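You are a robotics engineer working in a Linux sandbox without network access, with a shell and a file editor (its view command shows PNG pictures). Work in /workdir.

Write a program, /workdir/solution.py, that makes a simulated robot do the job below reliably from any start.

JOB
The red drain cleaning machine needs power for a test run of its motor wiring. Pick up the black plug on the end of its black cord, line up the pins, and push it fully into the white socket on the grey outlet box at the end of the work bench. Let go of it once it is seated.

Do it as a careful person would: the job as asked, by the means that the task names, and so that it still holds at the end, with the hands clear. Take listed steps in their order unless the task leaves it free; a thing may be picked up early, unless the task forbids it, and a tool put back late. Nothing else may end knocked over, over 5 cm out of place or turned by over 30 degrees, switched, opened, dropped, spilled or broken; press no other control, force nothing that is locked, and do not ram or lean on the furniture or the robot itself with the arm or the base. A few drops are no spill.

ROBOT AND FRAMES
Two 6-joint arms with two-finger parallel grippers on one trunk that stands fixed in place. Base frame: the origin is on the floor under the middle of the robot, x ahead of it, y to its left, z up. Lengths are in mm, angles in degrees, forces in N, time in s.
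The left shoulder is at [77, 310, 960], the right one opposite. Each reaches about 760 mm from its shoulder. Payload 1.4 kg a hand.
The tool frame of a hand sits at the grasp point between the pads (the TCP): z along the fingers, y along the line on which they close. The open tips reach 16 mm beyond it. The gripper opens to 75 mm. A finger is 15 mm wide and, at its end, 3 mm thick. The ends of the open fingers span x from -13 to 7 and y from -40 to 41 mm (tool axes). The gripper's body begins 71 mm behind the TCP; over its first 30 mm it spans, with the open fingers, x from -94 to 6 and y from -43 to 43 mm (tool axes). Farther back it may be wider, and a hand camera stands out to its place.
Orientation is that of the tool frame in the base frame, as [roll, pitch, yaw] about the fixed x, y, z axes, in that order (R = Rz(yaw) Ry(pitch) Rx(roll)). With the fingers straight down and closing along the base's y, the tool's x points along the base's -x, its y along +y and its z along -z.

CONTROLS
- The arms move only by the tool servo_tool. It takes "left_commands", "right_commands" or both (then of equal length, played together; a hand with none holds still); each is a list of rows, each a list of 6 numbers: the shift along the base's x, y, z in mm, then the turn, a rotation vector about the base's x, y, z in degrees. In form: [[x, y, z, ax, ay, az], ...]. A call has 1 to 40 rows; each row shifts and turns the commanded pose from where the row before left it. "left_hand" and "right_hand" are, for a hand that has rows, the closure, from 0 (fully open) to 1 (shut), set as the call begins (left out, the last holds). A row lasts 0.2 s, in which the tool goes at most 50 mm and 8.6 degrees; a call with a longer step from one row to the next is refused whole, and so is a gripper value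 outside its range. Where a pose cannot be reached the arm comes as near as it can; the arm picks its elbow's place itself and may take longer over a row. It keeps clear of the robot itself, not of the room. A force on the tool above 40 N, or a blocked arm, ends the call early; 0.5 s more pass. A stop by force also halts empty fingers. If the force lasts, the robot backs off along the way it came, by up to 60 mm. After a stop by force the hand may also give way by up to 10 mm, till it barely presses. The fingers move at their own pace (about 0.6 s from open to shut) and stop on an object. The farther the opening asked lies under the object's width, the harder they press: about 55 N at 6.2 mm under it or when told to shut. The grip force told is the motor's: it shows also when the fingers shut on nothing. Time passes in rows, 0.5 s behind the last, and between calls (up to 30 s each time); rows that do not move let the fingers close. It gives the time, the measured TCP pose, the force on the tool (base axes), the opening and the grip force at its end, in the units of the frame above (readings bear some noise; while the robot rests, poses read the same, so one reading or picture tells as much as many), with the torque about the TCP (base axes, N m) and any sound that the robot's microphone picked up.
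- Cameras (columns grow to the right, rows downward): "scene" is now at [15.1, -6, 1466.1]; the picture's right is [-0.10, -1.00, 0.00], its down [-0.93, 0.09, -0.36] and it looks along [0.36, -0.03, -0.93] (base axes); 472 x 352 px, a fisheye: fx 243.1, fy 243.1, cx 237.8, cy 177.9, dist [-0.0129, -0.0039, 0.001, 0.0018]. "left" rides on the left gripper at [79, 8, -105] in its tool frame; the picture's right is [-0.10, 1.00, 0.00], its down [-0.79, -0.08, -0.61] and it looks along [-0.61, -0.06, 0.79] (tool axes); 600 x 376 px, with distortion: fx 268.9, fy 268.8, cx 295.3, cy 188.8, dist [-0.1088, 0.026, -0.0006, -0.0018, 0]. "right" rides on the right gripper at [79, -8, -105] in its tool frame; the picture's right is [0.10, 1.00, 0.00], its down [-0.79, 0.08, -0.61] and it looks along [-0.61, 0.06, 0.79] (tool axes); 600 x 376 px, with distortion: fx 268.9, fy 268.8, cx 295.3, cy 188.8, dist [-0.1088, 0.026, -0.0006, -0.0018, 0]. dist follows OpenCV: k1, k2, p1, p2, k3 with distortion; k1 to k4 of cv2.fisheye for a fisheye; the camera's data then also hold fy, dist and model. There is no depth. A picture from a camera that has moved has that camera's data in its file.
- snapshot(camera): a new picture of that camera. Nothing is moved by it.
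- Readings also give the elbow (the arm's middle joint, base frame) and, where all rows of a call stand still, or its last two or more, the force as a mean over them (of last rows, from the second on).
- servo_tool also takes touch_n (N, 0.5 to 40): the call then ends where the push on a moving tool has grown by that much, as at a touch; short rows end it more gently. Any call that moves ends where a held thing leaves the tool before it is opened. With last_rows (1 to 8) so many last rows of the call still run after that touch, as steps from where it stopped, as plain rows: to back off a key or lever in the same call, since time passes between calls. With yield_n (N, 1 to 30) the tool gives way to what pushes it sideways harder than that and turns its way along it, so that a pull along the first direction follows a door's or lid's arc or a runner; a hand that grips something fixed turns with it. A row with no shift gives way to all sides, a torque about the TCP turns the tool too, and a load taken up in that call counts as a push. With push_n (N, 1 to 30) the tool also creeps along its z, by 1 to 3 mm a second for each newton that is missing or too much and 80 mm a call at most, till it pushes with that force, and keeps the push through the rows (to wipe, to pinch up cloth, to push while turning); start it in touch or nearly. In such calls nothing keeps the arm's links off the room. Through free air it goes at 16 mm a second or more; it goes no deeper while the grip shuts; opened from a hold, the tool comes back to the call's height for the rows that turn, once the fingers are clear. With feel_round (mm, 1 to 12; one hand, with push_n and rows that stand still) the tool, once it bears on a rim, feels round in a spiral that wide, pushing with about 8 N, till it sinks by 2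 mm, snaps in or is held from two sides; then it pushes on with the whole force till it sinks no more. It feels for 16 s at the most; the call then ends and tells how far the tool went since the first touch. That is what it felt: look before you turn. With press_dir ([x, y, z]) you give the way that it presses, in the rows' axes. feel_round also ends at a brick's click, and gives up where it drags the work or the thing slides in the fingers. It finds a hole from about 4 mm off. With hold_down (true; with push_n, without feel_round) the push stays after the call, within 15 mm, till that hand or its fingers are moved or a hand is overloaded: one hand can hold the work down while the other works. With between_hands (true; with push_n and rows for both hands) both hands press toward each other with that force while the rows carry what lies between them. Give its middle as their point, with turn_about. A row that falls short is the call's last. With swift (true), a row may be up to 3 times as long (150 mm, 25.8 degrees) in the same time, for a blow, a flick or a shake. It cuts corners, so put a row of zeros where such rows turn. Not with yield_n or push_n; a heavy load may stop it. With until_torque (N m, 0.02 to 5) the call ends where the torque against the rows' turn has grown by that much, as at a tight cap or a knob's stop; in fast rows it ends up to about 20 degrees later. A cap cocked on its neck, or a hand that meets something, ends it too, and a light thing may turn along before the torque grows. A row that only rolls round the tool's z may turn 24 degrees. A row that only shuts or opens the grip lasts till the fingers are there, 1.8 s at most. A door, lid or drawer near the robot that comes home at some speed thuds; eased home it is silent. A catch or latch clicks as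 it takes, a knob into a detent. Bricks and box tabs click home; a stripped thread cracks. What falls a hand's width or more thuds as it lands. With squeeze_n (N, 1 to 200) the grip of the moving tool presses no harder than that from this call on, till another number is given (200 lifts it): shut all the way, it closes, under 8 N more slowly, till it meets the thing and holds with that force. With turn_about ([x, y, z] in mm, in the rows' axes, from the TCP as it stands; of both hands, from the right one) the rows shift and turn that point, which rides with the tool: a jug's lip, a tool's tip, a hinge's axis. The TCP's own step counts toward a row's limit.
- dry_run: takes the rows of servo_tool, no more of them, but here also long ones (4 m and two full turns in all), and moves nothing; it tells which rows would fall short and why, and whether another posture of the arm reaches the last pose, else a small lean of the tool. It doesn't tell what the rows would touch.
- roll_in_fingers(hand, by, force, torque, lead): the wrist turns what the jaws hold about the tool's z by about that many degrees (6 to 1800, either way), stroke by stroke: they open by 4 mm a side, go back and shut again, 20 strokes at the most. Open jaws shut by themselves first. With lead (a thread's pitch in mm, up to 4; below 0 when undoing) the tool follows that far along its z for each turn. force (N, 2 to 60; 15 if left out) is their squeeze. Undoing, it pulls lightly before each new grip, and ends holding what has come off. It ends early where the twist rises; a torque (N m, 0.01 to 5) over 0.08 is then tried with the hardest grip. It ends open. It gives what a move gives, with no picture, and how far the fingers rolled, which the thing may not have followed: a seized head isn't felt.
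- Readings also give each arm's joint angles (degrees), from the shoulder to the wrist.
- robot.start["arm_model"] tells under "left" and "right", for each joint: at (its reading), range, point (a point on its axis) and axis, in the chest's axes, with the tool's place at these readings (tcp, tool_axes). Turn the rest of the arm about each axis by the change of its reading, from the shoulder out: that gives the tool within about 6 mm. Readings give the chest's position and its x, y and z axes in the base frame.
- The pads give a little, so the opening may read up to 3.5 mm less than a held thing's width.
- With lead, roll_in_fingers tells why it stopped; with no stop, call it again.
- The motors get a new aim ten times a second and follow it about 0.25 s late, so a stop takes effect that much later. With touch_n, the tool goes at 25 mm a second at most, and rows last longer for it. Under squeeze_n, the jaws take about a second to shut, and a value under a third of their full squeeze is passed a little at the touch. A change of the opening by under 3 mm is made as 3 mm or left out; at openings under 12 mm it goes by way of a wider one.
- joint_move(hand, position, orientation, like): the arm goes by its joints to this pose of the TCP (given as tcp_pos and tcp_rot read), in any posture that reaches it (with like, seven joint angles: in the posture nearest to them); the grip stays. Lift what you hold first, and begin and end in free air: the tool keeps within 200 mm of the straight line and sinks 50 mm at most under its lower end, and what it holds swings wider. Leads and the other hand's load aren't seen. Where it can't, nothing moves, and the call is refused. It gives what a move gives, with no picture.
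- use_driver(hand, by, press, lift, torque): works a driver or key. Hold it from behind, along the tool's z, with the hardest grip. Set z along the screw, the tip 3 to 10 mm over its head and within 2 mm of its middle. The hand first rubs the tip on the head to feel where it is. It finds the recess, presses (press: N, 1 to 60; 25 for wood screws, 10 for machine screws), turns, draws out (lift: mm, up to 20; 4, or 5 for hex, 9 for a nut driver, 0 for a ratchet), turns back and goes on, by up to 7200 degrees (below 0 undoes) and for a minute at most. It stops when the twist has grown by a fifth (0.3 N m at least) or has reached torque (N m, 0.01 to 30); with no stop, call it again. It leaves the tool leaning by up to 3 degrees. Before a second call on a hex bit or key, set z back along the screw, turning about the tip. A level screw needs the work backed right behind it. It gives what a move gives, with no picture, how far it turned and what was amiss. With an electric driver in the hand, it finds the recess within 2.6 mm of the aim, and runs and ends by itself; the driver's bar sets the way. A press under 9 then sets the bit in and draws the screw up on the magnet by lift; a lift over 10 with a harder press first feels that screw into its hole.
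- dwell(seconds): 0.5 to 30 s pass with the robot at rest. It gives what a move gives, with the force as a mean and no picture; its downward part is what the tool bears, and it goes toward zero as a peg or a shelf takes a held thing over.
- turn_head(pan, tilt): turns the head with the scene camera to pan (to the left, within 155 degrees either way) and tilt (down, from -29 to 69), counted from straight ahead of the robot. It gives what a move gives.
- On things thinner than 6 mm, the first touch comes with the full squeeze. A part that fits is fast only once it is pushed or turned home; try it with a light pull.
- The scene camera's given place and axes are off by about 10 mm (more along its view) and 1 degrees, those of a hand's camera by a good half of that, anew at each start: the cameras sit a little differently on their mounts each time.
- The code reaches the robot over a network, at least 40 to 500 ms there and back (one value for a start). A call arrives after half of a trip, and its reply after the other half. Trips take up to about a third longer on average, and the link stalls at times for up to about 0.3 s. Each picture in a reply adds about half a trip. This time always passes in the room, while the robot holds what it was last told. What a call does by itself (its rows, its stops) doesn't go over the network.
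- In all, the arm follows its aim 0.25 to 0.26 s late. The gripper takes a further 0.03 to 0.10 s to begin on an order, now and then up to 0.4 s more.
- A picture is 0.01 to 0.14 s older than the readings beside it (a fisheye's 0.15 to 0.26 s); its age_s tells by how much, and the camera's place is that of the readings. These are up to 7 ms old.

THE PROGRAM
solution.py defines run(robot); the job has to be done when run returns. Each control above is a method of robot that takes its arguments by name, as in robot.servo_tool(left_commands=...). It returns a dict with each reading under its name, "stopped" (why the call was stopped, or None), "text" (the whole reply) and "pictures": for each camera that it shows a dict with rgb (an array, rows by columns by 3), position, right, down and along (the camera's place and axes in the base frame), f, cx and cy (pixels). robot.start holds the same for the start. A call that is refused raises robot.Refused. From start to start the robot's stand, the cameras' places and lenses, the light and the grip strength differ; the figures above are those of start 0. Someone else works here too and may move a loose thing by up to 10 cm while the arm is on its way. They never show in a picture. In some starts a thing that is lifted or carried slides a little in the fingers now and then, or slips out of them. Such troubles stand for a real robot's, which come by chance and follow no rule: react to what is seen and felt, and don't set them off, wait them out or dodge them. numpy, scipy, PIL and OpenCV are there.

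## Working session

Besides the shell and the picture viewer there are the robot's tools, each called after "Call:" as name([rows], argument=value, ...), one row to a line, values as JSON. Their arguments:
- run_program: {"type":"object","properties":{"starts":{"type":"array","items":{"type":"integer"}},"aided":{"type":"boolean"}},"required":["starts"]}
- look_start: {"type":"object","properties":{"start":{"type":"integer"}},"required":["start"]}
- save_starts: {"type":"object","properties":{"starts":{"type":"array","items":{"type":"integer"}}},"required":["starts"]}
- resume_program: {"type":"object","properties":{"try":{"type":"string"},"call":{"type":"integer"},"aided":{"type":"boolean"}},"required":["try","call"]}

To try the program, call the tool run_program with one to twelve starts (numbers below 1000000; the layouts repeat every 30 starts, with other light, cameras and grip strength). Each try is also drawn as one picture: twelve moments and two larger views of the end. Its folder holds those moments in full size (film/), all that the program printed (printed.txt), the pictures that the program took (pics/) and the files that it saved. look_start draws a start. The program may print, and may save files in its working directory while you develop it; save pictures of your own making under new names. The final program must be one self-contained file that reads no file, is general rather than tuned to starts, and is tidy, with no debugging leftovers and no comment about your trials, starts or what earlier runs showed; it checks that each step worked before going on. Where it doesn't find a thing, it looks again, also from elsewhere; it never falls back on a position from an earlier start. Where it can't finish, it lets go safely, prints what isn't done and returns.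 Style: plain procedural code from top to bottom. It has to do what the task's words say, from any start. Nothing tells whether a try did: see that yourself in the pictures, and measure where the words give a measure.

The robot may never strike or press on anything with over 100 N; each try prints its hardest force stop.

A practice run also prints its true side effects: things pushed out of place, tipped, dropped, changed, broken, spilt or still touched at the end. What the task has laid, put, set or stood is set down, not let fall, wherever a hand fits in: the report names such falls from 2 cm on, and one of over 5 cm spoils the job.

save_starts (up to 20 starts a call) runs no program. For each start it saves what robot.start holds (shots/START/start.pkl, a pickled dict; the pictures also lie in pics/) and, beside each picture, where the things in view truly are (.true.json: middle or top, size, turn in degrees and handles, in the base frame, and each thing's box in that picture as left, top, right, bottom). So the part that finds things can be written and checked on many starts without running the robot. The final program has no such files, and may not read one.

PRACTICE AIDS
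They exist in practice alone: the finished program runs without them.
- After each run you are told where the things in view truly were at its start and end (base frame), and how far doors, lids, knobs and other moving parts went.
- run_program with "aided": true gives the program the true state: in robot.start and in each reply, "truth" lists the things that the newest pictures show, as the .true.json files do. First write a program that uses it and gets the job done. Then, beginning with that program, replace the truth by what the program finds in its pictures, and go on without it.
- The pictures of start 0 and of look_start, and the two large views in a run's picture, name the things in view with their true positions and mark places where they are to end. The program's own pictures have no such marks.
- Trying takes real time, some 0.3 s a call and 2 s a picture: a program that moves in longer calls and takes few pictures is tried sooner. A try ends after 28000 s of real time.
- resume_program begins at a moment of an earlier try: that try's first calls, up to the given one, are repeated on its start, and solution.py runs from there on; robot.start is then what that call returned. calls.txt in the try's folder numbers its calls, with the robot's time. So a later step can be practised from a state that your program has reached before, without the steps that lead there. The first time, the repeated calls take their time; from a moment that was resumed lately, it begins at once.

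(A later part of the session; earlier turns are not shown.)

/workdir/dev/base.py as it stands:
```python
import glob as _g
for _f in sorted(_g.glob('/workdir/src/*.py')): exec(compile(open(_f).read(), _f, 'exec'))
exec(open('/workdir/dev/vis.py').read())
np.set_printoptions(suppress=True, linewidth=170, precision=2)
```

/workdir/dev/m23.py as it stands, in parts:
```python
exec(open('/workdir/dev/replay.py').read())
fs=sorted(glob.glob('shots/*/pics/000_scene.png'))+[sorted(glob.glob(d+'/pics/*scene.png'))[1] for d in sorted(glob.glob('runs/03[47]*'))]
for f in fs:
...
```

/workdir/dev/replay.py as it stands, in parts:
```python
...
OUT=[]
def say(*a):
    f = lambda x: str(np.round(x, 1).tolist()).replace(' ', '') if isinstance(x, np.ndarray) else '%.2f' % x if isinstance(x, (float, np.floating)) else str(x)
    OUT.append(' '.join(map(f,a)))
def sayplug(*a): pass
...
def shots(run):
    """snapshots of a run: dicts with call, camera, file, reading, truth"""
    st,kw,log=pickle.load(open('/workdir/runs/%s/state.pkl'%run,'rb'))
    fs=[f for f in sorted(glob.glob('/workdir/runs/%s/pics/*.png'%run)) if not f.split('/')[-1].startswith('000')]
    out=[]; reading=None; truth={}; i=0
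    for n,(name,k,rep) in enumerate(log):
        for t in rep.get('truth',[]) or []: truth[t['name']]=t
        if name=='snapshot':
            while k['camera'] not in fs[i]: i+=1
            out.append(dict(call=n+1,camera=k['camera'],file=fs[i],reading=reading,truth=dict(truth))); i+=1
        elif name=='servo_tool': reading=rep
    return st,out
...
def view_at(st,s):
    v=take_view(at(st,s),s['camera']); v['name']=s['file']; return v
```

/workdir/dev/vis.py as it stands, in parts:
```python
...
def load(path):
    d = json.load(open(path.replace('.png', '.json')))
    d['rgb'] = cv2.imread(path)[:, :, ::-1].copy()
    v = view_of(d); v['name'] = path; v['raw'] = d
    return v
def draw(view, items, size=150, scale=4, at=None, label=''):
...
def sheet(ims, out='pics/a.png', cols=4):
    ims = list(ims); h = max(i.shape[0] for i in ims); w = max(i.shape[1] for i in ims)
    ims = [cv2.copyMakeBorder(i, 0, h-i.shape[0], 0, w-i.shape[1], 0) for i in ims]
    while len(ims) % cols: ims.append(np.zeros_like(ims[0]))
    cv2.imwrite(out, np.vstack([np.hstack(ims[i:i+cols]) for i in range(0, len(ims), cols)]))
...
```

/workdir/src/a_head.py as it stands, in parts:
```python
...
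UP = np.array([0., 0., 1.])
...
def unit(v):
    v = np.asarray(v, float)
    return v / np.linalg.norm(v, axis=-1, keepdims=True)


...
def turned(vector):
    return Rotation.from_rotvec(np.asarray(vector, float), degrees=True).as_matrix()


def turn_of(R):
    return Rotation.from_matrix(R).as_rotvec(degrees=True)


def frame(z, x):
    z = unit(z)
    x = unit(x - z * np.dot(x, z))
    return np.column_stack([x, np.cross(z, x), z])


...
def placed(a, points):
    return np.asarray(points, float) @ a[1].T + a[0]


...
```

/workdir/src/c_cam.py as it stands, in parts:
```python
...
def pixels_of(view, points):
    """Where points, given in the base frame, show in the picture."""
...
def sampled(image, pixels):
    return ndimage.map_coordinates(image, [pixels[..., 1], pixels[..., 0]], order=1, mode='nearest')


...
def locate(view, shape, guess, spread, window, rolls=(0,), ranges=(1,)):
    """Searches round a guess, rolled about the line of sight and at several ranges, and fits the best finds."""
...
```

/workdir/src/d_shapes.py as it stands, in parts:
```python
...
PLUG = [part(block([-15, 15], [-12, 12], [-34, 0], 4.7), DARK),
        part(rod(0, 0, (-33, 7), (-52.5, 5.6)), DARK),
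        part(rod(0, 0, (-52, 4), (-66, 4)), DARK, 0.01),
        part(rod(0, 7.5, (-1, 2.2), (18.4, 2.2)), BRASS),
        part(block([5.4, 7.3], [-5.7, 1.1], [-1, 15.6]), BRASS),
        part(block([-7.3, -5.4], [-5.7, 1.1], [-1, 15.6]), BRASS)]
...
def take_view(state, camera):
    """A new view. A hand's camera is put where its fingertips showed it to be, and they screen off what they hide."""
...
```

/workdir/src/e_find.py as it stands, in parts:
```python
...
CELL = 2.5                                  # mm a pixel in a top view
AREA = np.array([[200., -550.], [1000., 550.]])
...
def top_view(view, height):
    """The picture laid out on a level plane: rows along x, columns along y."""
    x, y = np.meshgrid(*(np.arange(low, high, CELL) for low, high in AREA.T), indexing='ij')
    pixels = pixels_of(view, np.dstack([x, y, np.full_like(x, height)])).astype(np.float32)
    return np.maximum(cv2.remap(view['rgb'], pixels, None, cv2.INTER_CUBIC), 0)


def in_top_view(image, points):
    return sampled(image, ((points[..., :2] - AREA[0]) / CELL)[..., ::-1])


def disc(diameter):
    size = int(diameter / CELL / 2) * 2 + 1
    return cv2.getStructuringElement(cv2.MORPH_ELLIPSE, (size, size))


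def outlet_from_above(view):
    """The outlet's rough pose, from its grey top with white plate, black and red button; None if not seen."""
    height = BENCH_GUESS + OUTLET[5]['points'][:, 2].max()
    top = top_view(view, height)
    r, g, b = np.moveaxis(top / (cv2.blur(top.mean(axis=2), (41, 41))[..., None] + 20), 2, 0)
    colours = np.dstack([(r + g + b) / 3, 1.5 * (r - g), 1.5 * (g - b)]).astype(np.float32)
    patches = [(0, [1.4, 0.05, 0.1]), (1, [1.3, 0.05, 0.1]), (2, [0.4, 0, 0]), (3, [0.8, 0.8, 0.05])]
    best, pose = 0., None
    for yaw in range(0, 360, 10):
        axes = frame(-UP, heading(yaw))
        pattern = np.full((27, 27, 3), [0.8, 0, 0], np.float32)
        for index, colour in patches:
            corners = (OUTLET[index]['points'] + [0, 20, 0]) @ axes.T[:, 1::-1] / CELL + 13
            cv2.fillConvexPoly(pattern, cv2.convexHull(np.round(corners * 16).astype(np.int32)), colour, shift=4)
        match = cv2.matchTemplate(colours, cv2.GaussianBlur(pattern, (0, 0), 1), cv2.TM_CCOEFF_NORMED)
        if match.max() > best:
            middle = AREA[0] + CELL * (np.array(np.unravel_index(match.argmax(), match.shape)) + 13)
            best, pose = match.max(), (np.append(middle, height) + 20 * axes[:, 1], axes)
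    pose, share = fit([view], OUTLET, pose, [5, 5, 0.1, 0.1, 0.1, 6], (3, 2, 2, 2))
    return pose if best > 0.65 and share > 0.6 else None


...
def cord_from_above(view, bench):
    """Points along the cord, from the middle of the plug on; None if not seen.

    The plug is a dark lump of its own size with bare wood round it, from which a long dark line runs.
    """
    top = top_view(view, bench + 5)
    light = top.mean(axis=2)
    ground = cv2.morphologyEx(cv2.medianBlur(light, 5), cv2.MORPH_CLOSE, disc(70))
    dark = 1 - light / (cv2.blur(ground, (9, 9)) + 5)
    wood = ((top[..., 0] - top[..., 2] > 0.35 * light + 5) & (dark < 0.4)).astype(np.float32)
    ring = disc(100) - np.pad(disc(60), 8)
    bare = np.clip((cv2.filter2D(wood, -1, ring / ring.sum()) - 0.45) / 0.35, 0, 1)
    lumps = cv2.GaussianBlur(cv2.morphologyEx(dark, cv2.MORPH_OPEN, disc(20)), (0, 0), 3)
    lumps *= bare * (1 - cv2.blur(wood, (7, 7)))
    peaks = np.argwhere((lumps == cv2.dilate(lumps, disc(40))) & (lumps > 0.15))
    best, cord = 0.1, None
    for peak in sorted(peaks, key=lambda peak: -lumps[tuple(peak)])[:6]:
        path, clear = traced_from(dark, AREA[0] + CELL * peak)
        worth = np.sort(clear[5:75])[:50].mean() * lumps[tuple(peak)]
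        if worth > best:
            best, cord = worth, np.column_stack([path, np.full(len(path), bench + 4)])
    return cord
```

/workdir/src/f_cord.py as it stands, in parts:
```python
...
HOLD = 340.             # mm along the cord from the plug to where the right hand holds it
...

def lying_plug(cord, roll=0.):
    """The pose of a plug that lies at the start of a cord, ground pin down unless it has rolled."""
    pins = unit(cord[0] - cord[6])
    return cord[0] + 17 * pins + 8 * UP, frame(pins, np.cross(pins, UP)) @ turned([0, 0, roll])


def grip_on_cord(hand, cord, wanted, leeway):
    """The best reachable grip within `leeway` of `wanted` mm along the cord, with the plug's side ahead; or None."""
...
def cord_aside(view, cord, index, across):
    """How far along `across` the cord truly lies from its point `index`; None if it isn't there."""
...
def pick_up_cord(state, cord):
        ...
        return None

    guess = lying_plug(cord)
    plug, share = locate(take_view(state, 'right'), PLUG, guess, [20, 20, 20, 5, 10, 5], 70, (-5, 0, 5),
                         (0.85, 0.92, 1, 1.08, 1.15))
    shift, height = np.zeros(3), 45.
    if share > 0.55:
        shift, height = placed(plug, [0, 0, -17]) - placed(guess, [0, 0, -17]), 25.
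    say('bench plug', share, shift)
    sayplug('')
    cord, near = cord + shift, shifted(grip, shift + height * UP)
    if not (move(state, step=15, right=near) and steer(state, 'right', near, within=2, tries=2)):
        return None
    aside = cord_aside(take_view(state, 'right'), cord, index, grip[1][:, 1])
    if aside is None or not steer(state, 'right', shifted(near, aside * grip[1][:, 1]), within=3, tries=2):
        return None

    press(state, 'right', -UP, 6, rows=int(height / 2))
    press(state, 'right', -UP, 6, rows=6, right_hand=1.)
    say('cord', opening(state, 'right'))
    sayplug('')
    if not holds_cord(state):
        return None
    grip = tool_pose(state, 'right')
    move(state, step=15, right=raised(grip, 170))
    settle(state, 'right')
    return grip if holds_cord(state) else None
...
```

```bash
cd /workdir; python3 - <<'E'
def sub(f,a,b):
    s=open(f).read(); assert a in s,(f,a); open(f,'w').write(s.replace(a,b))
sub('src/e_find.py',"""    light = top.mean(axis=2)
    ground = cv2.morphologyEx(cv2.medianBlur(light, 5), cv2.MORPH_CLOSE, disc(70))
    dark = 1 - light / (cv2.blur(ground, (9, 9)) + 5)
    wood = ((top[..., 0] - top[..., 2] > 0.35 * light + 5) & (dark < 0.4)).astype(np.float32)
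""","""    dark = darker_than_ground(top, 70)
    warmth = (top[..., 0] - top[..., 2]) / (top.mean(axis=2) + 15)
    wood = ((warmth > np.percentile(warmth, [15, 80]).mean()) & (dark < 0.4)).astype(np.float32)
""")
sub('src/e_find.py',"""def outlet_from_above(view):""",'''def darker_than_ground(top, size):
    """How much darker (up to 1) than their surroundings the things narrower than `size` are in a top view."""
    light = top.mean(axis=2)
    ground = cv2.morphologyEx(cv2.medianBlur(light, 5), cv2.MORPH_CLOSE, disc(size))
    return np.pad((1 - (light + 5) / (ground + 5))[1:-1, 1:-1], 1)


def outlet_from_above(view):''')
E
cat > dev/m24.py <<'E'
exec(open('/workdir/dev/replay.py').read())
import time
fs=sorted(glob.glob('shots/*/pics/000_scene.png'))+[sorted(glob.glob(d+'/pics/*scene.png'))[1] for d in sorted(glob.glob('runs/03[347]*'))]
for f in fs:
    v=load(f); t=time.time(); o=outlet_from_above(v); c=cord_from_above(v,760.)
    print(f[-32:], None if o is None or c is None else (np.round(o[1].T@(c[0]-o[0]))[:2],np.round(o[1].T@(c[56]-o[0]))[:2]), o is None, c is None, round(time.time()-t,1))
E
python3 dev/m24.py
```

```text
shots/0/pics/000_scene.png None True False 1.4
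shots/1/pics/000_scene.png None True False 1.3
shots/10/pics/000_scene.png (array([-160.,  190.]), array([-217.,   -7.])) False False 1.3
shots/11/pics/000_scene.png (array([-147., -147.]), array([-375., -234.])) False False 1.3
shots/12/pics/000_scene.png None True False 1.3
shots/13/pics/000_scene.png None True False 1.3
shots/14/pics/000_scene.png None True False 1.3
shots/15/pics/000_scene.png None True False 1.3
shots/16/pics/000_scene.png None True False 1.3
shots/17/pics/000_scene.png (array([-155.,  202.]), array([-215.,   -0.])) False False 1.3
shots/18/pics/000_scene.png None True False 1.2
shots/19/pics/000_scene.png (array([-187.,  104.]), array([-133.,  186.])) False False 1.4
shots/2/pics/000_scene.png None True False 1.4
shots/20/pics/000_scene.png None True False 1.4
shots/21/pics/000_scene.png None True False 1.3
shots/22/pics/000_scene.png None True False 1.3
shots/23/pics/000_scene.png (array([-170.,  214.]), array([-200.,    0.])) False False 1.3
shots/24/pics/000_scene.png (array([-109.,  279.]), array([-253.,  115.])) False False 1.4
shots/25/pics/000_scene.png None True False 1.6
shots/26/pics/000_scene.png None True False 1.4
shots/27/pics/000_scene.png None True False 1.4
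shots/28/pics/000_scene.png None True False 1.4
shots/29/pics/000_scene.png (array([-143.,  202.]), array([-227.,    1.])) False False 1.5
shots/3/pics/000_scene.png (array([-181.,  110.]), array([-132.,  191.])) False False 1.5
shots/4/pics/000_scene.png None True False 1.4
shots/5/pics/000_scene.png (array([-187.,  172.]), array([-190.,   -7.])) False False 1.5
shots/6/pics/000_scene.png None True False 1.4
shots/7/pics/000_scene.png None True False 1.6
shots/8/pics/000_scene.png (array([-178.,  111.]), array([-134.,  192.])) False False 1.5
shots/9/pics/000_scene.png None True False 1.5
ns/033_start0/pics/007_scene.png (array([-180.,  105.]), array([-127.,  186.])) False False 1.4
ns/033_start1/pics/007_scene.png (array([-191.,  108.]), array([-149.,  193.])) False False 1.7
ns/033_start2/pics/007_scene.png (array([-185.,  114.]), array([-151.,  198.])) False False 1.4
ns/033_start7/pics/007_scene.png (array([-191.,  111.]), array([-152.,  197.])) False False 1.4
ns/034_start0/pics/007_scene.png (array([-177.,  108.]), array([-126.,  187.])) False False 1.4
ns/034_start1/pics/007_scene.png (array([-189.,  112.]), array([-143.,  196.])) False False 1.5
s/034_start14/pics/007_scene.png (array([-187.,  109.]), array([-138.,  191.])) False False 1.9
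s/034_start15/pics/007_scene.png (array([-190.,  109.]), array([-137.,  192.])) False False 1.4
s/034_start16/pics/007_scene.png (array([-189.,  106.]), array([-143.,  190.])) False False 1.5
s/034_start17/pics/007_scene.png (array([-189.,  112.]), array([-153.,  200.])) False False 1.4
ns/034_start2/pics/007_scene.png (array([-184.,  117.]), array([-146.,  201.])) False False 1.3
ns/034_start7/pics/007_scene.png (array([-190.,  112.]), array([-150.,  198.])) False False 1.4
s/037_start18/pics/007_scene.png (array([-188.,  108.]), array([-143.,  193.])) False False 1.3
s/037_start19/pics/007_scene.png (array([-189.,   99.]), array([-143.,  183.])) False False 1.4
s/037_start20/pics/007_scene.png (array([-190.,   98.]), array([-148.,  184.])) False False 1.3
s/037_start21/pics/007_scene.png (array([-185.,  108.]), array([-152.,  193.])) False False 1.4
s/037_start22/pics/007_scene.png (array([-197.,  103.]), array([-162.,  191.])) False False 1.4
s/037_start23/pics/007_scene.png (array([-187.,  110.]), array([-155.,  197.])) False False 1.5
s/037_start24/pics/007_scene.png (array([-185.,  113.]), array([-147.,  198.])) False False 1.4
s/037_start25/pics/007_scene.png (array([-186.,  108.]), array([-133.,  194.])) False False 1.4
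s/037_start26/pics/007_scene.png (array([-183.,  109.]), array([-133.,  190.])) False False 1.3
s/037_start27/pics/007_scene.png (array([-186.,  111.]), array([-145.,  196.])) False False 1.3
s/037_start28/pics/007_scene.png (array([-184.,  103.]), array([-129.,  184.])) False False 1.3
s/037_start29/pics/007_scene.png (array([-191.,  100.]), array([-138.,  184.])) False False 1.3
```

```bash
cd /workdir; cat > dev/m24.py <<'E'
exec(open('/workdir/dev/replay.py').read())
import time,inspect
src=open('src/e_find.py').read().replace("    return cord\n","    return cord, best\n")
exec(src)
fs=sorted(glob.glob('shots/*/pics/000_scene.png'))+[f for d in sorted(glob.glob('runs/033*')) for f in sorted(glob.glob(d+'/pics/*scene.png'))[1:-1]]+[sorted(glob.glob(d+'/pics/*scene.png'))[1] for d in sorted(glob.glob('runs/03[47]*'))]+['runs/037_start28/pics/009_scene.png']
out=[]
for f in fs:
    v=load(f); t=time.time(); c,b=cord_from_above(v,760.)
    out.append('%s %s %.2f'%(f.split('/')[1][-11:], None if c is None else np.round(c[0,:2]),b))
print('; '.join(out))
E
python3 dev/m24.py
```

```text
0 [622.  88.] 0.31; 1 [465. 175.] 0.45; 10 [502. 112.] 0.40; 11 [752. -85.] 0.18; 12 [510. 112.] 0.41; 13 [455. 180.] 0.47; 14 [555. 188.] 0.21; 15 [608. 125.] 0.24; 16 [525. 132.] 0.35; 17 [510. 112.] 0.39; 18 [448.  58.] 0.28; 19 [588.  72.] 0.31; 2 [ 760. -155.] 0.16; 20 [615. 110.] 0.34; 21 [588.  78.] 0.35; 22 [628. 148.] 0.30; 23 [502. 148.] 0.41; 24 [425. 192.] 0.24; 25 [615.  82.] 0.19; 26 [525. 182.] 0.21; 27 [562. 165.] 0.19; 28 [612. 122.] 0.35; 29 [515. 148.] 0.19; 3 [608. 110.] 0.34; 4 [570. 132.] 0.23; 5 [492. 160.] 0.32; 6 [568.  78.] 0.31; 7 [628. 125.] 0.28; 8 [648.  62.] 0.30; 9 [520. 120.] 0.32; 033_start0 [630.  88.] 0.29; 033_start0 [630. 132.] 0.31; 033_start0 [ 778.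 -118.] 0.13; 033_start0 [ 778. -118.] 0.15; 033_start0 [ 778. -118.] 0.14; 033_start1 [555. 120.] 0.33; 033_start1 [450. 158.] 0.34; 033_start1 [448. 150.] 0.34; 033_start1 [438. 142.] 0.35; 033_start1 [432. 138.] 0.36; 033_start2 [595.  60.] 0.30; 033_start2 [598.  60.] 0.30; 033_start2 [595.  60.] 0.30; 033_start2 [595.  60.] 0.30; 033_start2 [598.  60.] 0.30; 033_start7 [632. 128.] 0.30; 033_start7 [630. 125.] 0.30; 033_start7 [632. 128.] 0.30; 033_start7 [630. 125.] 0.30; 033_start7 [630. 125.] 0.30; 034_start0 [628.  88.] 0.30; 034_start1 [555. 120.] 0.33; 034_start14 [550.  80.] 0.36; 034_start15 [610. 130.] 0.33; 034_start16 [530. 140.] 0.34; 034_start17 [588.  72.] 0.32; 034_start2 [595.  60.] 0.30; 034_start7 [632. 128.] 0.30; 037_start18 [630. 120.] 0.33; 037_start19 [588.  72.] 0.32; 037_start20 [620. 102.] 0.33; 037_start21 [578.  82.] 0.35; 037_start22 [610. 145.] 0.29; 037_start23 [580.  82.] 0.33; 037_start24 [598. 125.] 0.31; 037_start25 [630.  92.] 0.33; 037_start26 [595. 122.] 0.30; 037_start27 [640. 112.] 0.28; 037_start28 [598. 125.] 0.34; 037_start29 [608. 108.] 0.35; 037_start28 [592. 128.] 0.34
```

```bash
cd /workdir; sed -i 's/best, cord = 0.1, None/best, cord = 0.2, None/' src/e_find.py; cat > dev/m22.py <<'E'
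exec(open('/workdir/dev/replay.py').read())
ims=[]
fs=sorted(glob.glob('runs/033_start0/pics/*scene.png'))[2:4]+sorted(glob.glob('runs/033_start1/pics/*scene.png'))[2:6:3]
for f in fs:
    v=load(f); o=outlet_from_above(v); c=cord_from_above(v,760.)
    print(f,None if o is None else o[0], None if c is None else (c[0],c[56]))
    top=top_view(v,765)[::-1,::-1,::-1]; top=np.ascontiguousarray((255*(np.clip(top,0,255)/255)**0.7).astype(np.uint8)); top=cv2.resize(top,None,fx=1.5,fy=1.5)
    if c is not None:
        for p in c[::2]:
            q=(AREA[1]-p[:2])/CELL*1.5; cv2.circle(top,(int(q[1]),int(q[0])),1,(0,255,0),-1)
    ims.append(top[:,80:520])
sheet(ims,cols=4)
E
python3 dev/m22.py
```

```text
runs/033_start0/pics/152_scene.png [ 574.2 -113.7  807.3] (array([630. , 132.5, 764. ]), array([541.55, 108.32, 764.  ]))
runs/033_start0/pics/259_scene.png [ 574.08 -113.79  807.3 ] None
runs/033_start1/pics/115_scene.png [499.17 -92.84 807.3 ] (array([450. , 157.5, 764. ]), array([398.01,  98.45, 764.  ]))
runs/033_start1/pics/159_scene.png [499.17 -92.75 807.3 ] (array([432.5, 137.5, 764. ]), array([385.51,  90.07, 764.  ]))
```

View /workdir/pics/a.png

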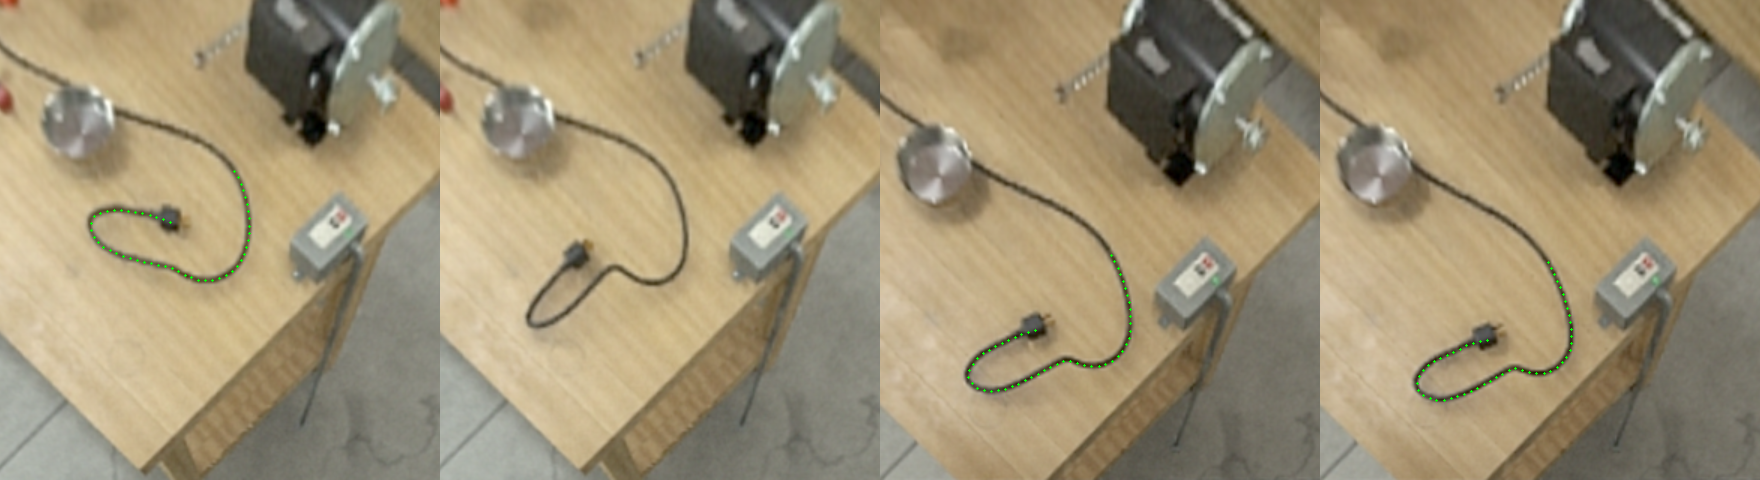

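```bash
cd /workdir; cat > dev/m25.py <<'E'
exec(open('/workdir/dev/replay.py').read())
import time
def cord_shift(view, cord, index):
    steps = np.arange(-75., 76., 3.)
    shifts = np.stack(np.meshgrid(steps, steps, [0.]), -1).reshape(-1, 3)
    weights = np.exp(-0.5 * (np.linalg.norm(cord - cord[index], axis=1) / 90) ** 2)
    finds = []
    for rise in range(-35, 36, 7):
        ridge = cv2.GaussianBlur(np.maximum(darker_than_ground(top_view(view, cord[0, 2] + rise), 30),0), (0, 0), 1.2)
        for yaw in (-5, 0, 5):
            points = (cord - cord[index]) @ turned([0, 0, yaw]).T + cord[index]
            clear = in_top_view(ridge, points + shifts[:, None]) @ weights / weights.sum()
            finds.append((clear.max(), shifts[clear.argmax()] + rise * UP, yaw))
    finds.sort(key=lambda f:-f[0])
    return finds
ims=[]
for d in sorted(glob.glob('runs/03[347]*')):
    run=d.split('/')[1]
    try: st,S=shots(run)
    except Exception as e: continue
    cord=None
    for i,s in enumerate(S):
        if s['camera']=='scene' and i+2<len(S) and S[i+1]['camera']=='right' and S[i+2]['camera']=='right' and abs(S[i+1]['reading']['right_opening']-45)<2:
            cord=cord_from_above(load(s['file']),760.)
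            if cord is None: continue
            index,grip=grip_on_cord('right',cord,HOLD,40)
            v=view_at(st,S[i+1]); t=time.time(); F=cord_shift(v,cord,index); t=time.time()-t
            guess = lying_plug(cord)
            plug, share = locate(v, PLUG, guess, [20, 20, 20, 5, 10, 5], 70, (-5, 0, 5),(0.85, 0.92, 1, 1.08, 1.15))
            sh=placed(plug, [0, 0, -17]) - placed(guess, [0, 0, -17])
            v2=view_at(st,S[i+2]); OUT.clear(); cord_aside(v2,cord+F[0][1],index,grip[1][:,1])
            nxt=[rep for n,k,rep in pickle.load(open(d+'/state.pkl','rb'))[2][S[i+2]['call']:] if k.get('right_hand')==1.]
            z=(nxt[0]['right_tcp_pos'][2]-grip[0][2]) if nxt else 0
            print(run,s['call'],'%.2f'%F[0][0],F[0][1],F[0][2],'| plug %.2f'%share,np.round(sh),OUT,'z %.0f'%z,round(t,1))
            im=np.ascontiguousarray(v['rgb'][:,:,::-1].astype(np.uint8))
            for p in pixels_of(v,(cord - cord[index]) @ turned([0, 0, F[0][2]]).T + cord[index]+F[0][1]): cv2.circle(im,tuple(int(x) for x in p),2,(0,255,0),-1)
            cv2.putText(im,run,(4,366),0,.7,(0,255,255),2); ims.append(cv2.resize(im,None,fx=.55,fy=.55))
sheet(ims,cols=6)
E
python3 dev/m25.py
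```

```text
033_start0 6 0.37 [ 27.  36. -35.] 5 | plug 0.78 [6. 1. 8.] ['aside -5.00 0.39'] z 9 0.5
033_start0 126 0.34 [ 21.  75. -35.] 0 | plug 0.67 [11.  1. 11.] ['aside 2.00 0.30'] z 10 0.4
033_start1 6 0.35 [-6. 12. -7.] 0 | plug 0.84 [-24.  -4.   3.] ['aside -2.00 0.45'] z 5 0.4
033_start1 93 0.38 [-45.  75.  -7.] 0 | plug 0.75 [-14.   5.  -2.] ['aside 6.00 0.68'] z 0 0.4
033_start1 106 0.37 [-48.  75.  -7.] 0 | plug 0.77 [-15.   7.  -1.] ['aside 5.00 0.57'] z 0 0.4
033_start1 119 0.37 [-36.  69.  35.] -5 | plug 0.76 [-12.  10.  -4.] ['aside 19.00 0.03'] z 0 0.4
033_start1 132 0.37 [-36.  63.  35.] -5 | plug 0.70 [-13.   9.  -4.] ['aside -30.00 0.01'] z 0 0.4
034_start1 6 0.37 [-15.  -3.   0.] 0 | plug 0.82 [-24.  -4.   2.] ['aside 1.00 0.47'] z 3 0.4
034_start14 6 0.39 [12. 12.  7.] -5 | plug 0.86 [8. 3. 4.] ['aside -4.00 0.46'] z 11 0.4
034_start15 6 0.34 [72. 48. 35.] -5 | plug 0.80 [ -6. -14.   2.] ['aside -17.00 0.23'] z 4 0.4
034_start16 6 0.33 [66. 33. 35.] -5 | plug 0.88 [ -2. -26.  -2.] ['aside -22.00 0.13'] z 4 0.4
034_start17 6 0.35 [-3. 39. 14.] 0 | plug 0.84 [-27.  21.  12.] ['aside -3.00 0.51'] z 15 0.4
034_start2 6 0.40 [-27.  27.  -7.] 0 | plug 0.80 [-34.  20.  -4.] ['aside -6.00 0.46'] z 2 0.4
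034_start7 6 0.36 [  3.  36. -28.] -5 | plug 0.81 [-37. -17.  -7.] ['aside -7.00 0.26'] z 1 0.4
037_start18 6 0.33 [ 18.  39. -28.] -5 | plug 0.81 [-27. -10.  -6.] ['aside -4.00 0.25'] z -3 0.4
037_start19 6 0.36 [-24.   9.   7.] 0 | plug 0.74 [-25.  11.  -2.] ['aside -3.00 0.51'] z 6 0.4
037_start20 6 0.42 [-18.  15.   7.] 0 | plug 0.45 [-12.  26. -15.] ['aside -3.00 0.56'] z 7 0.4
037_start21 6 0.34 [ 12.  12. -14.] 0 | plug 0.82 [-8. -3. -0.] ['aside -3.00 0.45'] z 1 0.4
037_start22 6 0.30 [75. 36. 35.] 0 | plug 0.84 [ -1. -30.  -1.] ['aside -29.00 0.19'] z 0 0.4
037_start23 6 0.34 [-9.  9. 14.] -5 | plug 0.76 [-19.   6.   7.] ['aside -2.00 0.56'] z 11 0.4
037_start24 6 0.32 [ 21.  -3. -14.] 0 | plug 0.83 [  3. -14.  -6.] ['aside -2.00 0.40'] z -1 0.4
037_start25 6 0.41 [-21.  27.  14.] 0 | plug 0.40 [-28.  31.  -6.] ['aside -3.00 0.63'] z 0 0.4
037_start25 18 0.40 [-21.  27.  14.] 0 | plug 0.41 [-18.  43. -15.] ['aside -3.00 0.63'] z 0 0.4
037_start26 6 0.33 [ 36.  18. -35.] -5 | plug 0.84 [  6. -21. -12.] ['aside 1.00 0.38'] z -5 0.4
037_start27 6 0.34 [  6.  42. -21.] 0 | plug 0.85 [-30.  -2.  -2.] ['aside -7.00 0.27'] z 0 0.4
037_start29 6 0.42 [-3. 24.  7.] 5 | plug 0.75 [-4. 26. 16.] ['aside -3.00 0.54'] z 16 0.4
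```

View /workdir/pics/a.png

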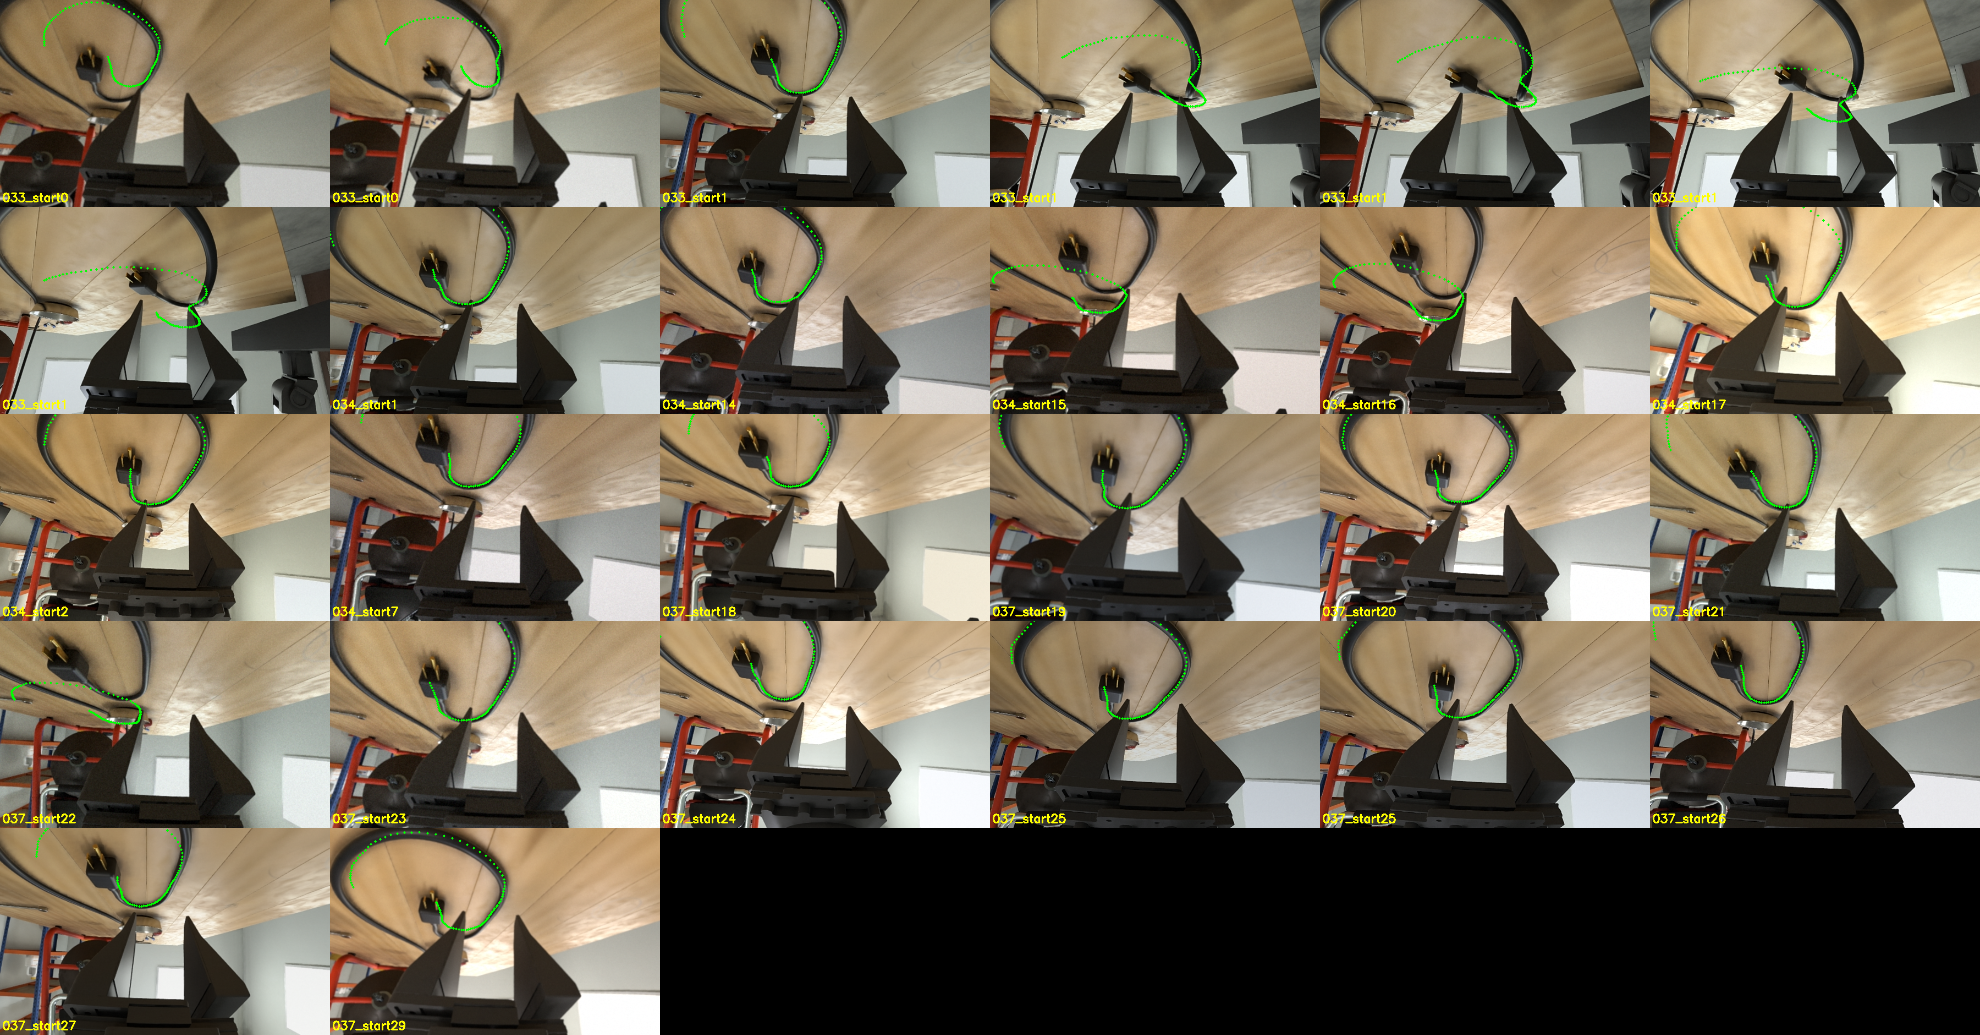

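```bash
cd /workdir; cat > dev/m26.py <<'E'
exec(open('/workdir/dev/replay.py').read())
import time
ims=[]; CASES=[]
for d in sorted(glob.glob('runs/03[347]*')):
    run=d.split('/')[1]
    try: st,S=shots(run)
    except Exception as e: continue
    cord=None
    for i,s in enumerate(S):
        if s['camera']=='scene' and i+2<len(S) and S[i+1]['camera']=='right' and S[i+2]['camera']=='right' and abs(S[i+1]['reading']['right_opening']-45)<2:
            cord=cord_from_above(load(s['file']),760.)
            if cord is None: continue
            v=view_at(st,S[i+1]); v2=view_at(st,S[i+2])
            nxt=[rep for n,k,rep in pickle.load(open(d+'/state.pkl','rb'))[2][S[i+2]['call']:] if k.get('right_hand')==1.]
            CASES.append((run,cord,v,v2,nxt[0] if nxt else None))
pickle.dump(CASES,open('dev/bench.pkl','wb'))
for run,cord,v,v2,nxt in CASES:
    if run[-2:] not in('20','25','19'): continue
    guess = lying_plug(cord)
    plug, share = locate(v, PLUG, guess, [20, 20, 20, 5, 10, 5], 70, (-5, 0, 5),(0.85, 0.92, 1, 1.08, 1.15))
    ims.append(draw(v,[(PLUG,plug)],size=110,scale=4,label='%.2f'%share))
    plug, share = locate(v, PLUG, guess, [20, 20, 20, 10, 10, 10], 90, (-10,-5, 0, 5,10),(0.7,0.77,0.85, 0.92, 1, 1.08, 1.15))
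    print(run,share,plug[0]-guess[0],turn_of(guess[1].T@plug[1]))
    ims.append(draw(v,[(PLUG,plug)],size=110,scale=4,label='%.2f'%share))
sheet(ims,cols=4)
E
python3 dev/m26.py
```

```text
037_start19 0.7594160505317613 [-24.69  10.62  -3.24] [-3.13 -1.02 -4.32]
037_start20 0.8544616362560274 [-23.1   18.59   3.49] [-2.27  4.27 -1.78]
037_start25 0.39451869861791583 [-28.79  29.62  -3.09] [ 5.79 -3.82 -2.12]
037_start25 0.40720343369804485 [-17.66  41.38 -14.33] [ 1.29 -4.48 -2.54]
```

View /workdir/pics/a.png

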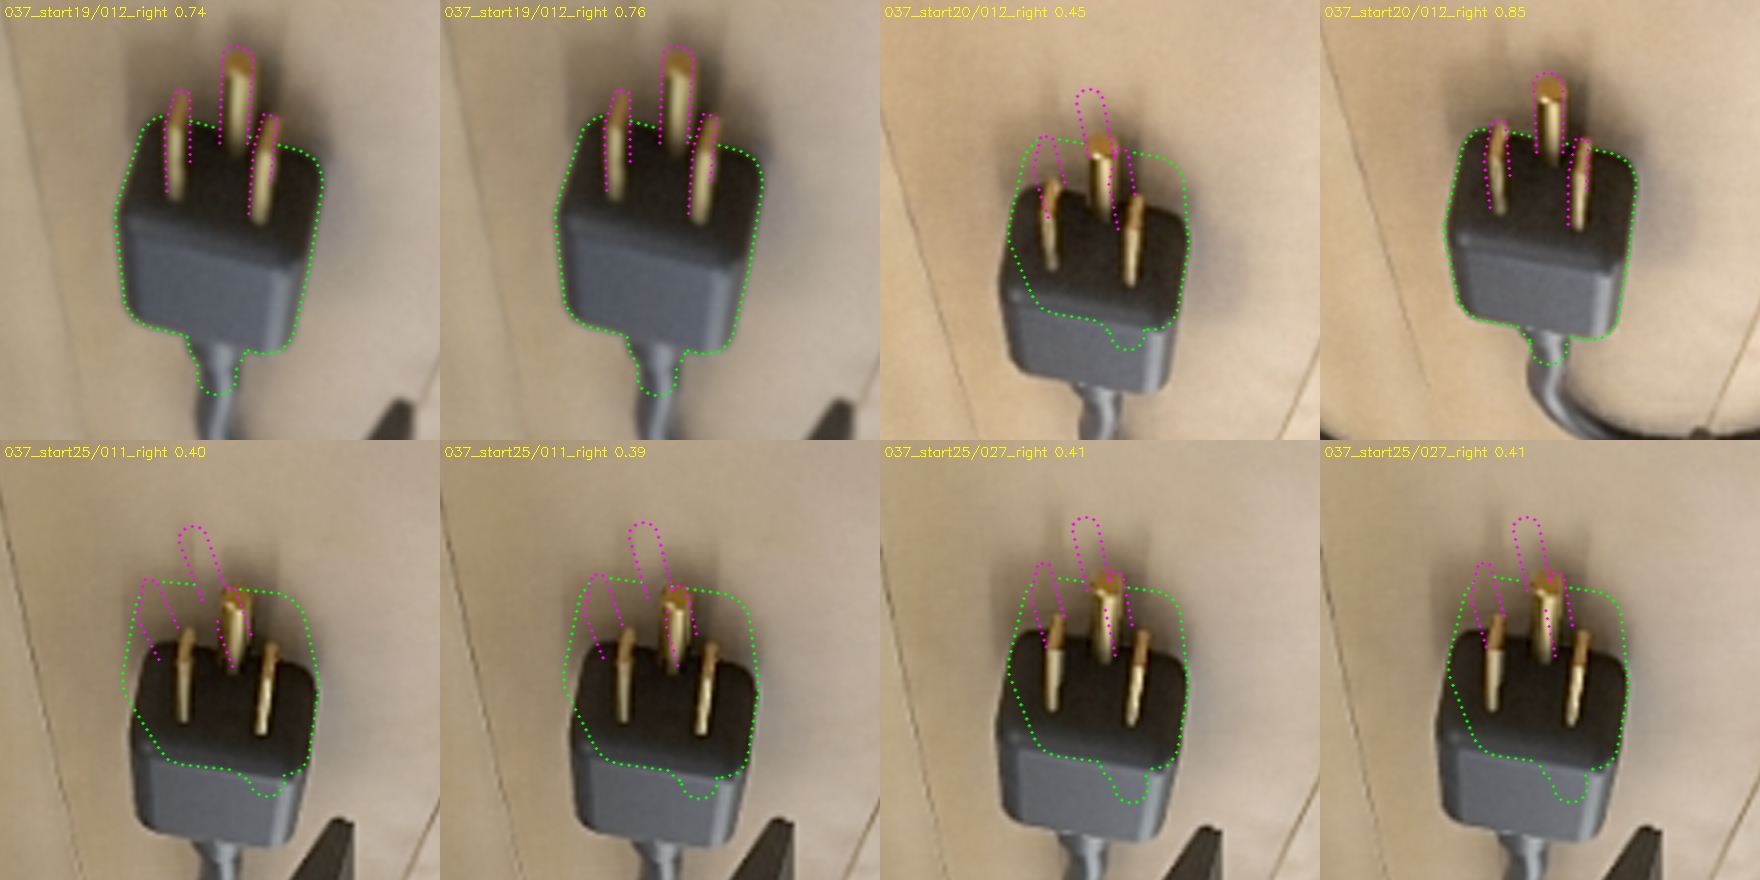

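```bash
cd /workdir; python3 - <<'E'
def sub(f,a,b):
    s=open(f).read(); assert a in s,(f,a); open(f,'w').write(s.replace(a,b))
sub('src/f_cord.py','''def lying_plug(cord, roll=0.):
    """The pose of a plug that lies at the start of a cord, ground pin down unless it has rolled."""
    pins = unit(cord[0] - cord[6])
    return cord[0] + 17 * pins + 8 * UP, frame(pins, np.cross(pins, UP)) @ turned([0, 0, roll])
''','''def plug_aside(view, cord):
    """How far the plug, on any of its sides, truly lies from the start of the cord; None if it isn't seen."""
    pins, middle = unit(cord[0] - cord[6]), cord[0] + 8 * UP
    for roll in (0, 180, 90, -90):
        axes = frame(pins, np.cross(pins, UP)) @ turned([0, 0, roll])
        plug = (middle + 17 * pins, axes)
        for window in (90, 40, 20):
            plug, share = locate(view, PLUG, (plug[0], axes), [20, 20, 20, 5, 10, 5], window, (-5, 0, 5),
                                 (0.85, 0.92, 1, 1.08, 1.15))
            say('bench plug', roll, window, share, placed(plug, [0, 0, -17]) - middle)
            if share > 0.65:
                return placed(plug, [0, 0, -17]) - middle
    return None
''')
sub('src/f_cord.py','''    guess = lying_plug(cord)
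    plug, share = locate(take_view(state, 'right'), PLUG, guess, [20, 20, 20, 5, 10, 5], 70, (-5, 0, 5),
                         (0.85, 0.92, 1, 1.08, 1.15))
    shift, height = np.zeros(3), 45.
    if share > 0.55:
        shift, height = placed(plug, [0, 0, -17]) - placed(guess, [0, 0, -17]), 25.
    say('bench plug', share, shift)
    sayplug('')
''','''    shift, height = plug_aside(take_view(state, 'right'), cord), 25.
    if shift is None:
        shift, height = np.zeros(3), 45.
    sayplug('')
''')
E
cat > dev/m27.py <<'E'
exec(open('/workdir/dev/replay.py').read())
for run,cord,v,v2,nxt in pickle.load(open('dev/bench.pkl','rb')):
    OUT.clear(); index,grip=grip_on_cord('right',cord,HOLD,40)
    sh=plug_aside(v,cord); cord_aside(v2,cord+(0 if sh is None else sh),index,grip[1][:,1])
    print(run,index,[o.replace('bench plug ','') for o in OUT], nxt and round(nxt['right_tcp_pos'][2]-grip[0][2]))
E
python3 dev/m27.py
```

```text
033_start0 57 ['0 90 0.78 [5.6,1.4,8.1]', 'aside -6.00 0.49'] 9
033_start0 57 ['0 90 0.67 [11.3,1.3,11.2]', 'aside 15.00 0.51'] 10
033_start1 57 ['0 90 0.84 [-24.2,-4.3,2.6]', 'aside -6.00 0.45'] 5
033_start1 57 ['0 90 0.75 [-14.3,4.7,-2.1]', 'aside -20.00 0.04'] None
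033_start1 57 ['0 90 0.77 [-14.6,6.8,-1.3]', 'aside 1.00 0.05'] None
033_start1 57 ['0 90 0.76 [-12.5,10.0,-4.0]', 'aside -17.00 0.08'] None
033_start1 57 ['0 90 0.70 [-12.8,8.5,-3.7]', 'aside -18.00 0.05'] None
034_start1 57 ['0 90 0.82 [-24.1,-4.4,2.4]', 'aside -6.00 0.48'] 3
034_start14 57 ['0 90 0.86 [8.0,2.7,3.9]', 'aside -2.00 0.56'] 11
034_start15 57 ['0 90 0.80 [-6.4,-13.6,2.3]', 'aside -6.00 0.45'] 4
034_start16 57 ['0 90 0.88 [-2.3,-25.7,-1.5]', 'aside -9.00 0.49'] 4
034_start17 57 ['0 90 0.84 [-27.1,21.3,11.6]', 'aside -9.00 0.49'] 15
034_start2 57 ['0 90 0.80 [-33.9,19.6,-4.5]', 'aside -7.00 0.46'] 2
034_start7 57 ['0 90 0.81 [-36.6,-16.6,-7.1]', 'aside -10.00 0.40'] 1
037_start18 57 ['0 90 0.81 [-27.1,-10.0,-5.9]', 'aside -8.00 0.34'] -3
037_start19 57 ['0 90 0.74 [-25.0,10.7,-2.2]', 'aside -3.00 0.55'] 6
037_start20 57 ['0 90 0.45 [-11.8,25.9,-14.8]', '0 40 0.84 [-22.2,17.7,4.2]', 'aside -6.00 0.53'] 7
037_start21 57 ['0 90 0.82 [-8.4,-3.4,-0.0]', 'aside -8.00 0.45'] 1
037_start22 57 ['0 90 0.84 [-0.8,-30.1,-0.8]', 'aside -10.00 0.32'] 0
037_start23 57 ['0 90 0.76 [-18.6,5.6,7.4]', 'aside -5.00 0.53'] 11
037_start24 57 ['0 90 0.83 [3.4,-14.4,-6.0]', 'aside -10.00 0.43'] -1
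037_start25 57 ['0 90 0.40 [-28.2,31.5,-5.8]', '0 40 0.86 [-31.2,30.7,9.7]', 'aside -12.00 0.57'] None
037_start25 57 ['0 90 0.41 [-18.3,42.6,-15.0]', '0 40 0.85 [-31.2,30.6,9.3]', 'aside -12.00 0.55'] None
037_start26 57 ['0 90 0.84 [5.6,-20.9,-12.1]', 'aside -7.00 0.48'] -5
037_start27 57 ['0 90 0.85 [-30.4,-1.8,-1.7]', 'aside -9.00 0.33'] 0
037_start29 57 ['0 90 0.75 [-4.5,26.2,16.2]', 'aside -5.00 0.53'] 16
```

```bash
cd /workdir; cat > dev/m27.py <<'E'
exec(open('/workdir/dev/replay.py').read())
def cord_aside(view, cord, index, across):
    shifts = np.arange(-45., 46.)
    red = sampled(view['rgb'][..., 0], pixels_of(view, cord[index - 1:index + 3] + shifts[:, None, None] * across))
    red = ndimage.gaussian_filter1d(red, 1.5, axis=0)
    contrast = 1 - red[11:-11] / (np.minimum(red[:-22], red[22:]) + 5)
    contrast = ndimage.gaussian_filter1d(ndimage.maximum_filter1d(contrast, 7, axis=0).mean(axis=1), 1.5)
    say('aside', shifts[11 + contrast.argmax()], contrast.max())
    return shifts[11 + contrast.argmax()] if contrast.max() > 0.3 else None
ims=[]
for run,cord,v,v2,nxt in pickle.load(open('dev/bench.pkl','rb')):
    index,grip=grip_on_cord('right',cord,HOLD,40)
    sh=plug_aside(v,cord); OUT.clear(); a=cord_aside(v2,cord+sh,index,grip[1][:,1])
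    print(run,OUT)
    if run[-2:] in('t1','22','27','t0') and run[2]!='4':
        im=np.ascontiguousarray(v2['rgb'][:,:,::-1].astype(np.uint8))
        for p in pixels_of(v2,cord+sh): cv2.circle(im,tuple(int(x) for x in p),2,(0,255,0),-1)
        for p in pixels_of(v2,cord[index-1:index+3]+sh+(a or 0)*grip[1][:,1]): cv2.circle(im,tuple(int(x) for x in p),3,(0,0,255),-1)
        cv2.putText(im,run,(4,366),0,.7,(0,255,255),2); ims.append(cv2.resize(im,None,fx=.75,fy=.75))
sheet(ims,cols=4)
E
python3 dev/m27.py | tr '\n' ' '
```

```text
033_start0 ['aside -6.00 0.58'] 033_start0 ['aside 15.00 0.74'] 033_start1 ['aside -6.00 0.53'] 033_start1 ['aside 34.00 0.69'] 033_start1 ['aside 34.00 0.59'] 033_start1 ['aside -22.00 0.06'] 033_start1 ['aside -27.00 0.05'] 034_start1 ['aside -6.00 0.55'] 034_start14 ['aside -1.00 0.63'] 034_start15 ['aside -6.00 0.50'] 034_start16 ['aside -9.00 0.54'] 034_start17 ['aside -9.00 0.58'] 034_start2 ['aside -6.00 0.53'] 034_start7 ['aside -9.00 0.56'] 037_start18 ['aside -7.00 0.47'] 037_start19 ['aside -3.00 0.61'] 037_start20 ['aside -6.00 0.60'] 037_start21 ['aside -8.00 0.58'] 037_start22 ['aside -10.00 0.44'] 037_start23 ['aside -5.00 0.61'] 037_start24 ['aside -9.00 0.50'] 037_start25 ['aside -12.00 0.66'] 037_start25 ['aside -12.00 0.65'] 037_start26 ['aside -6.00 0.58'] 037_start27 ['aside -8.00 0.45'] 037_start29 ['aside -5.00 0.60'] 
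```

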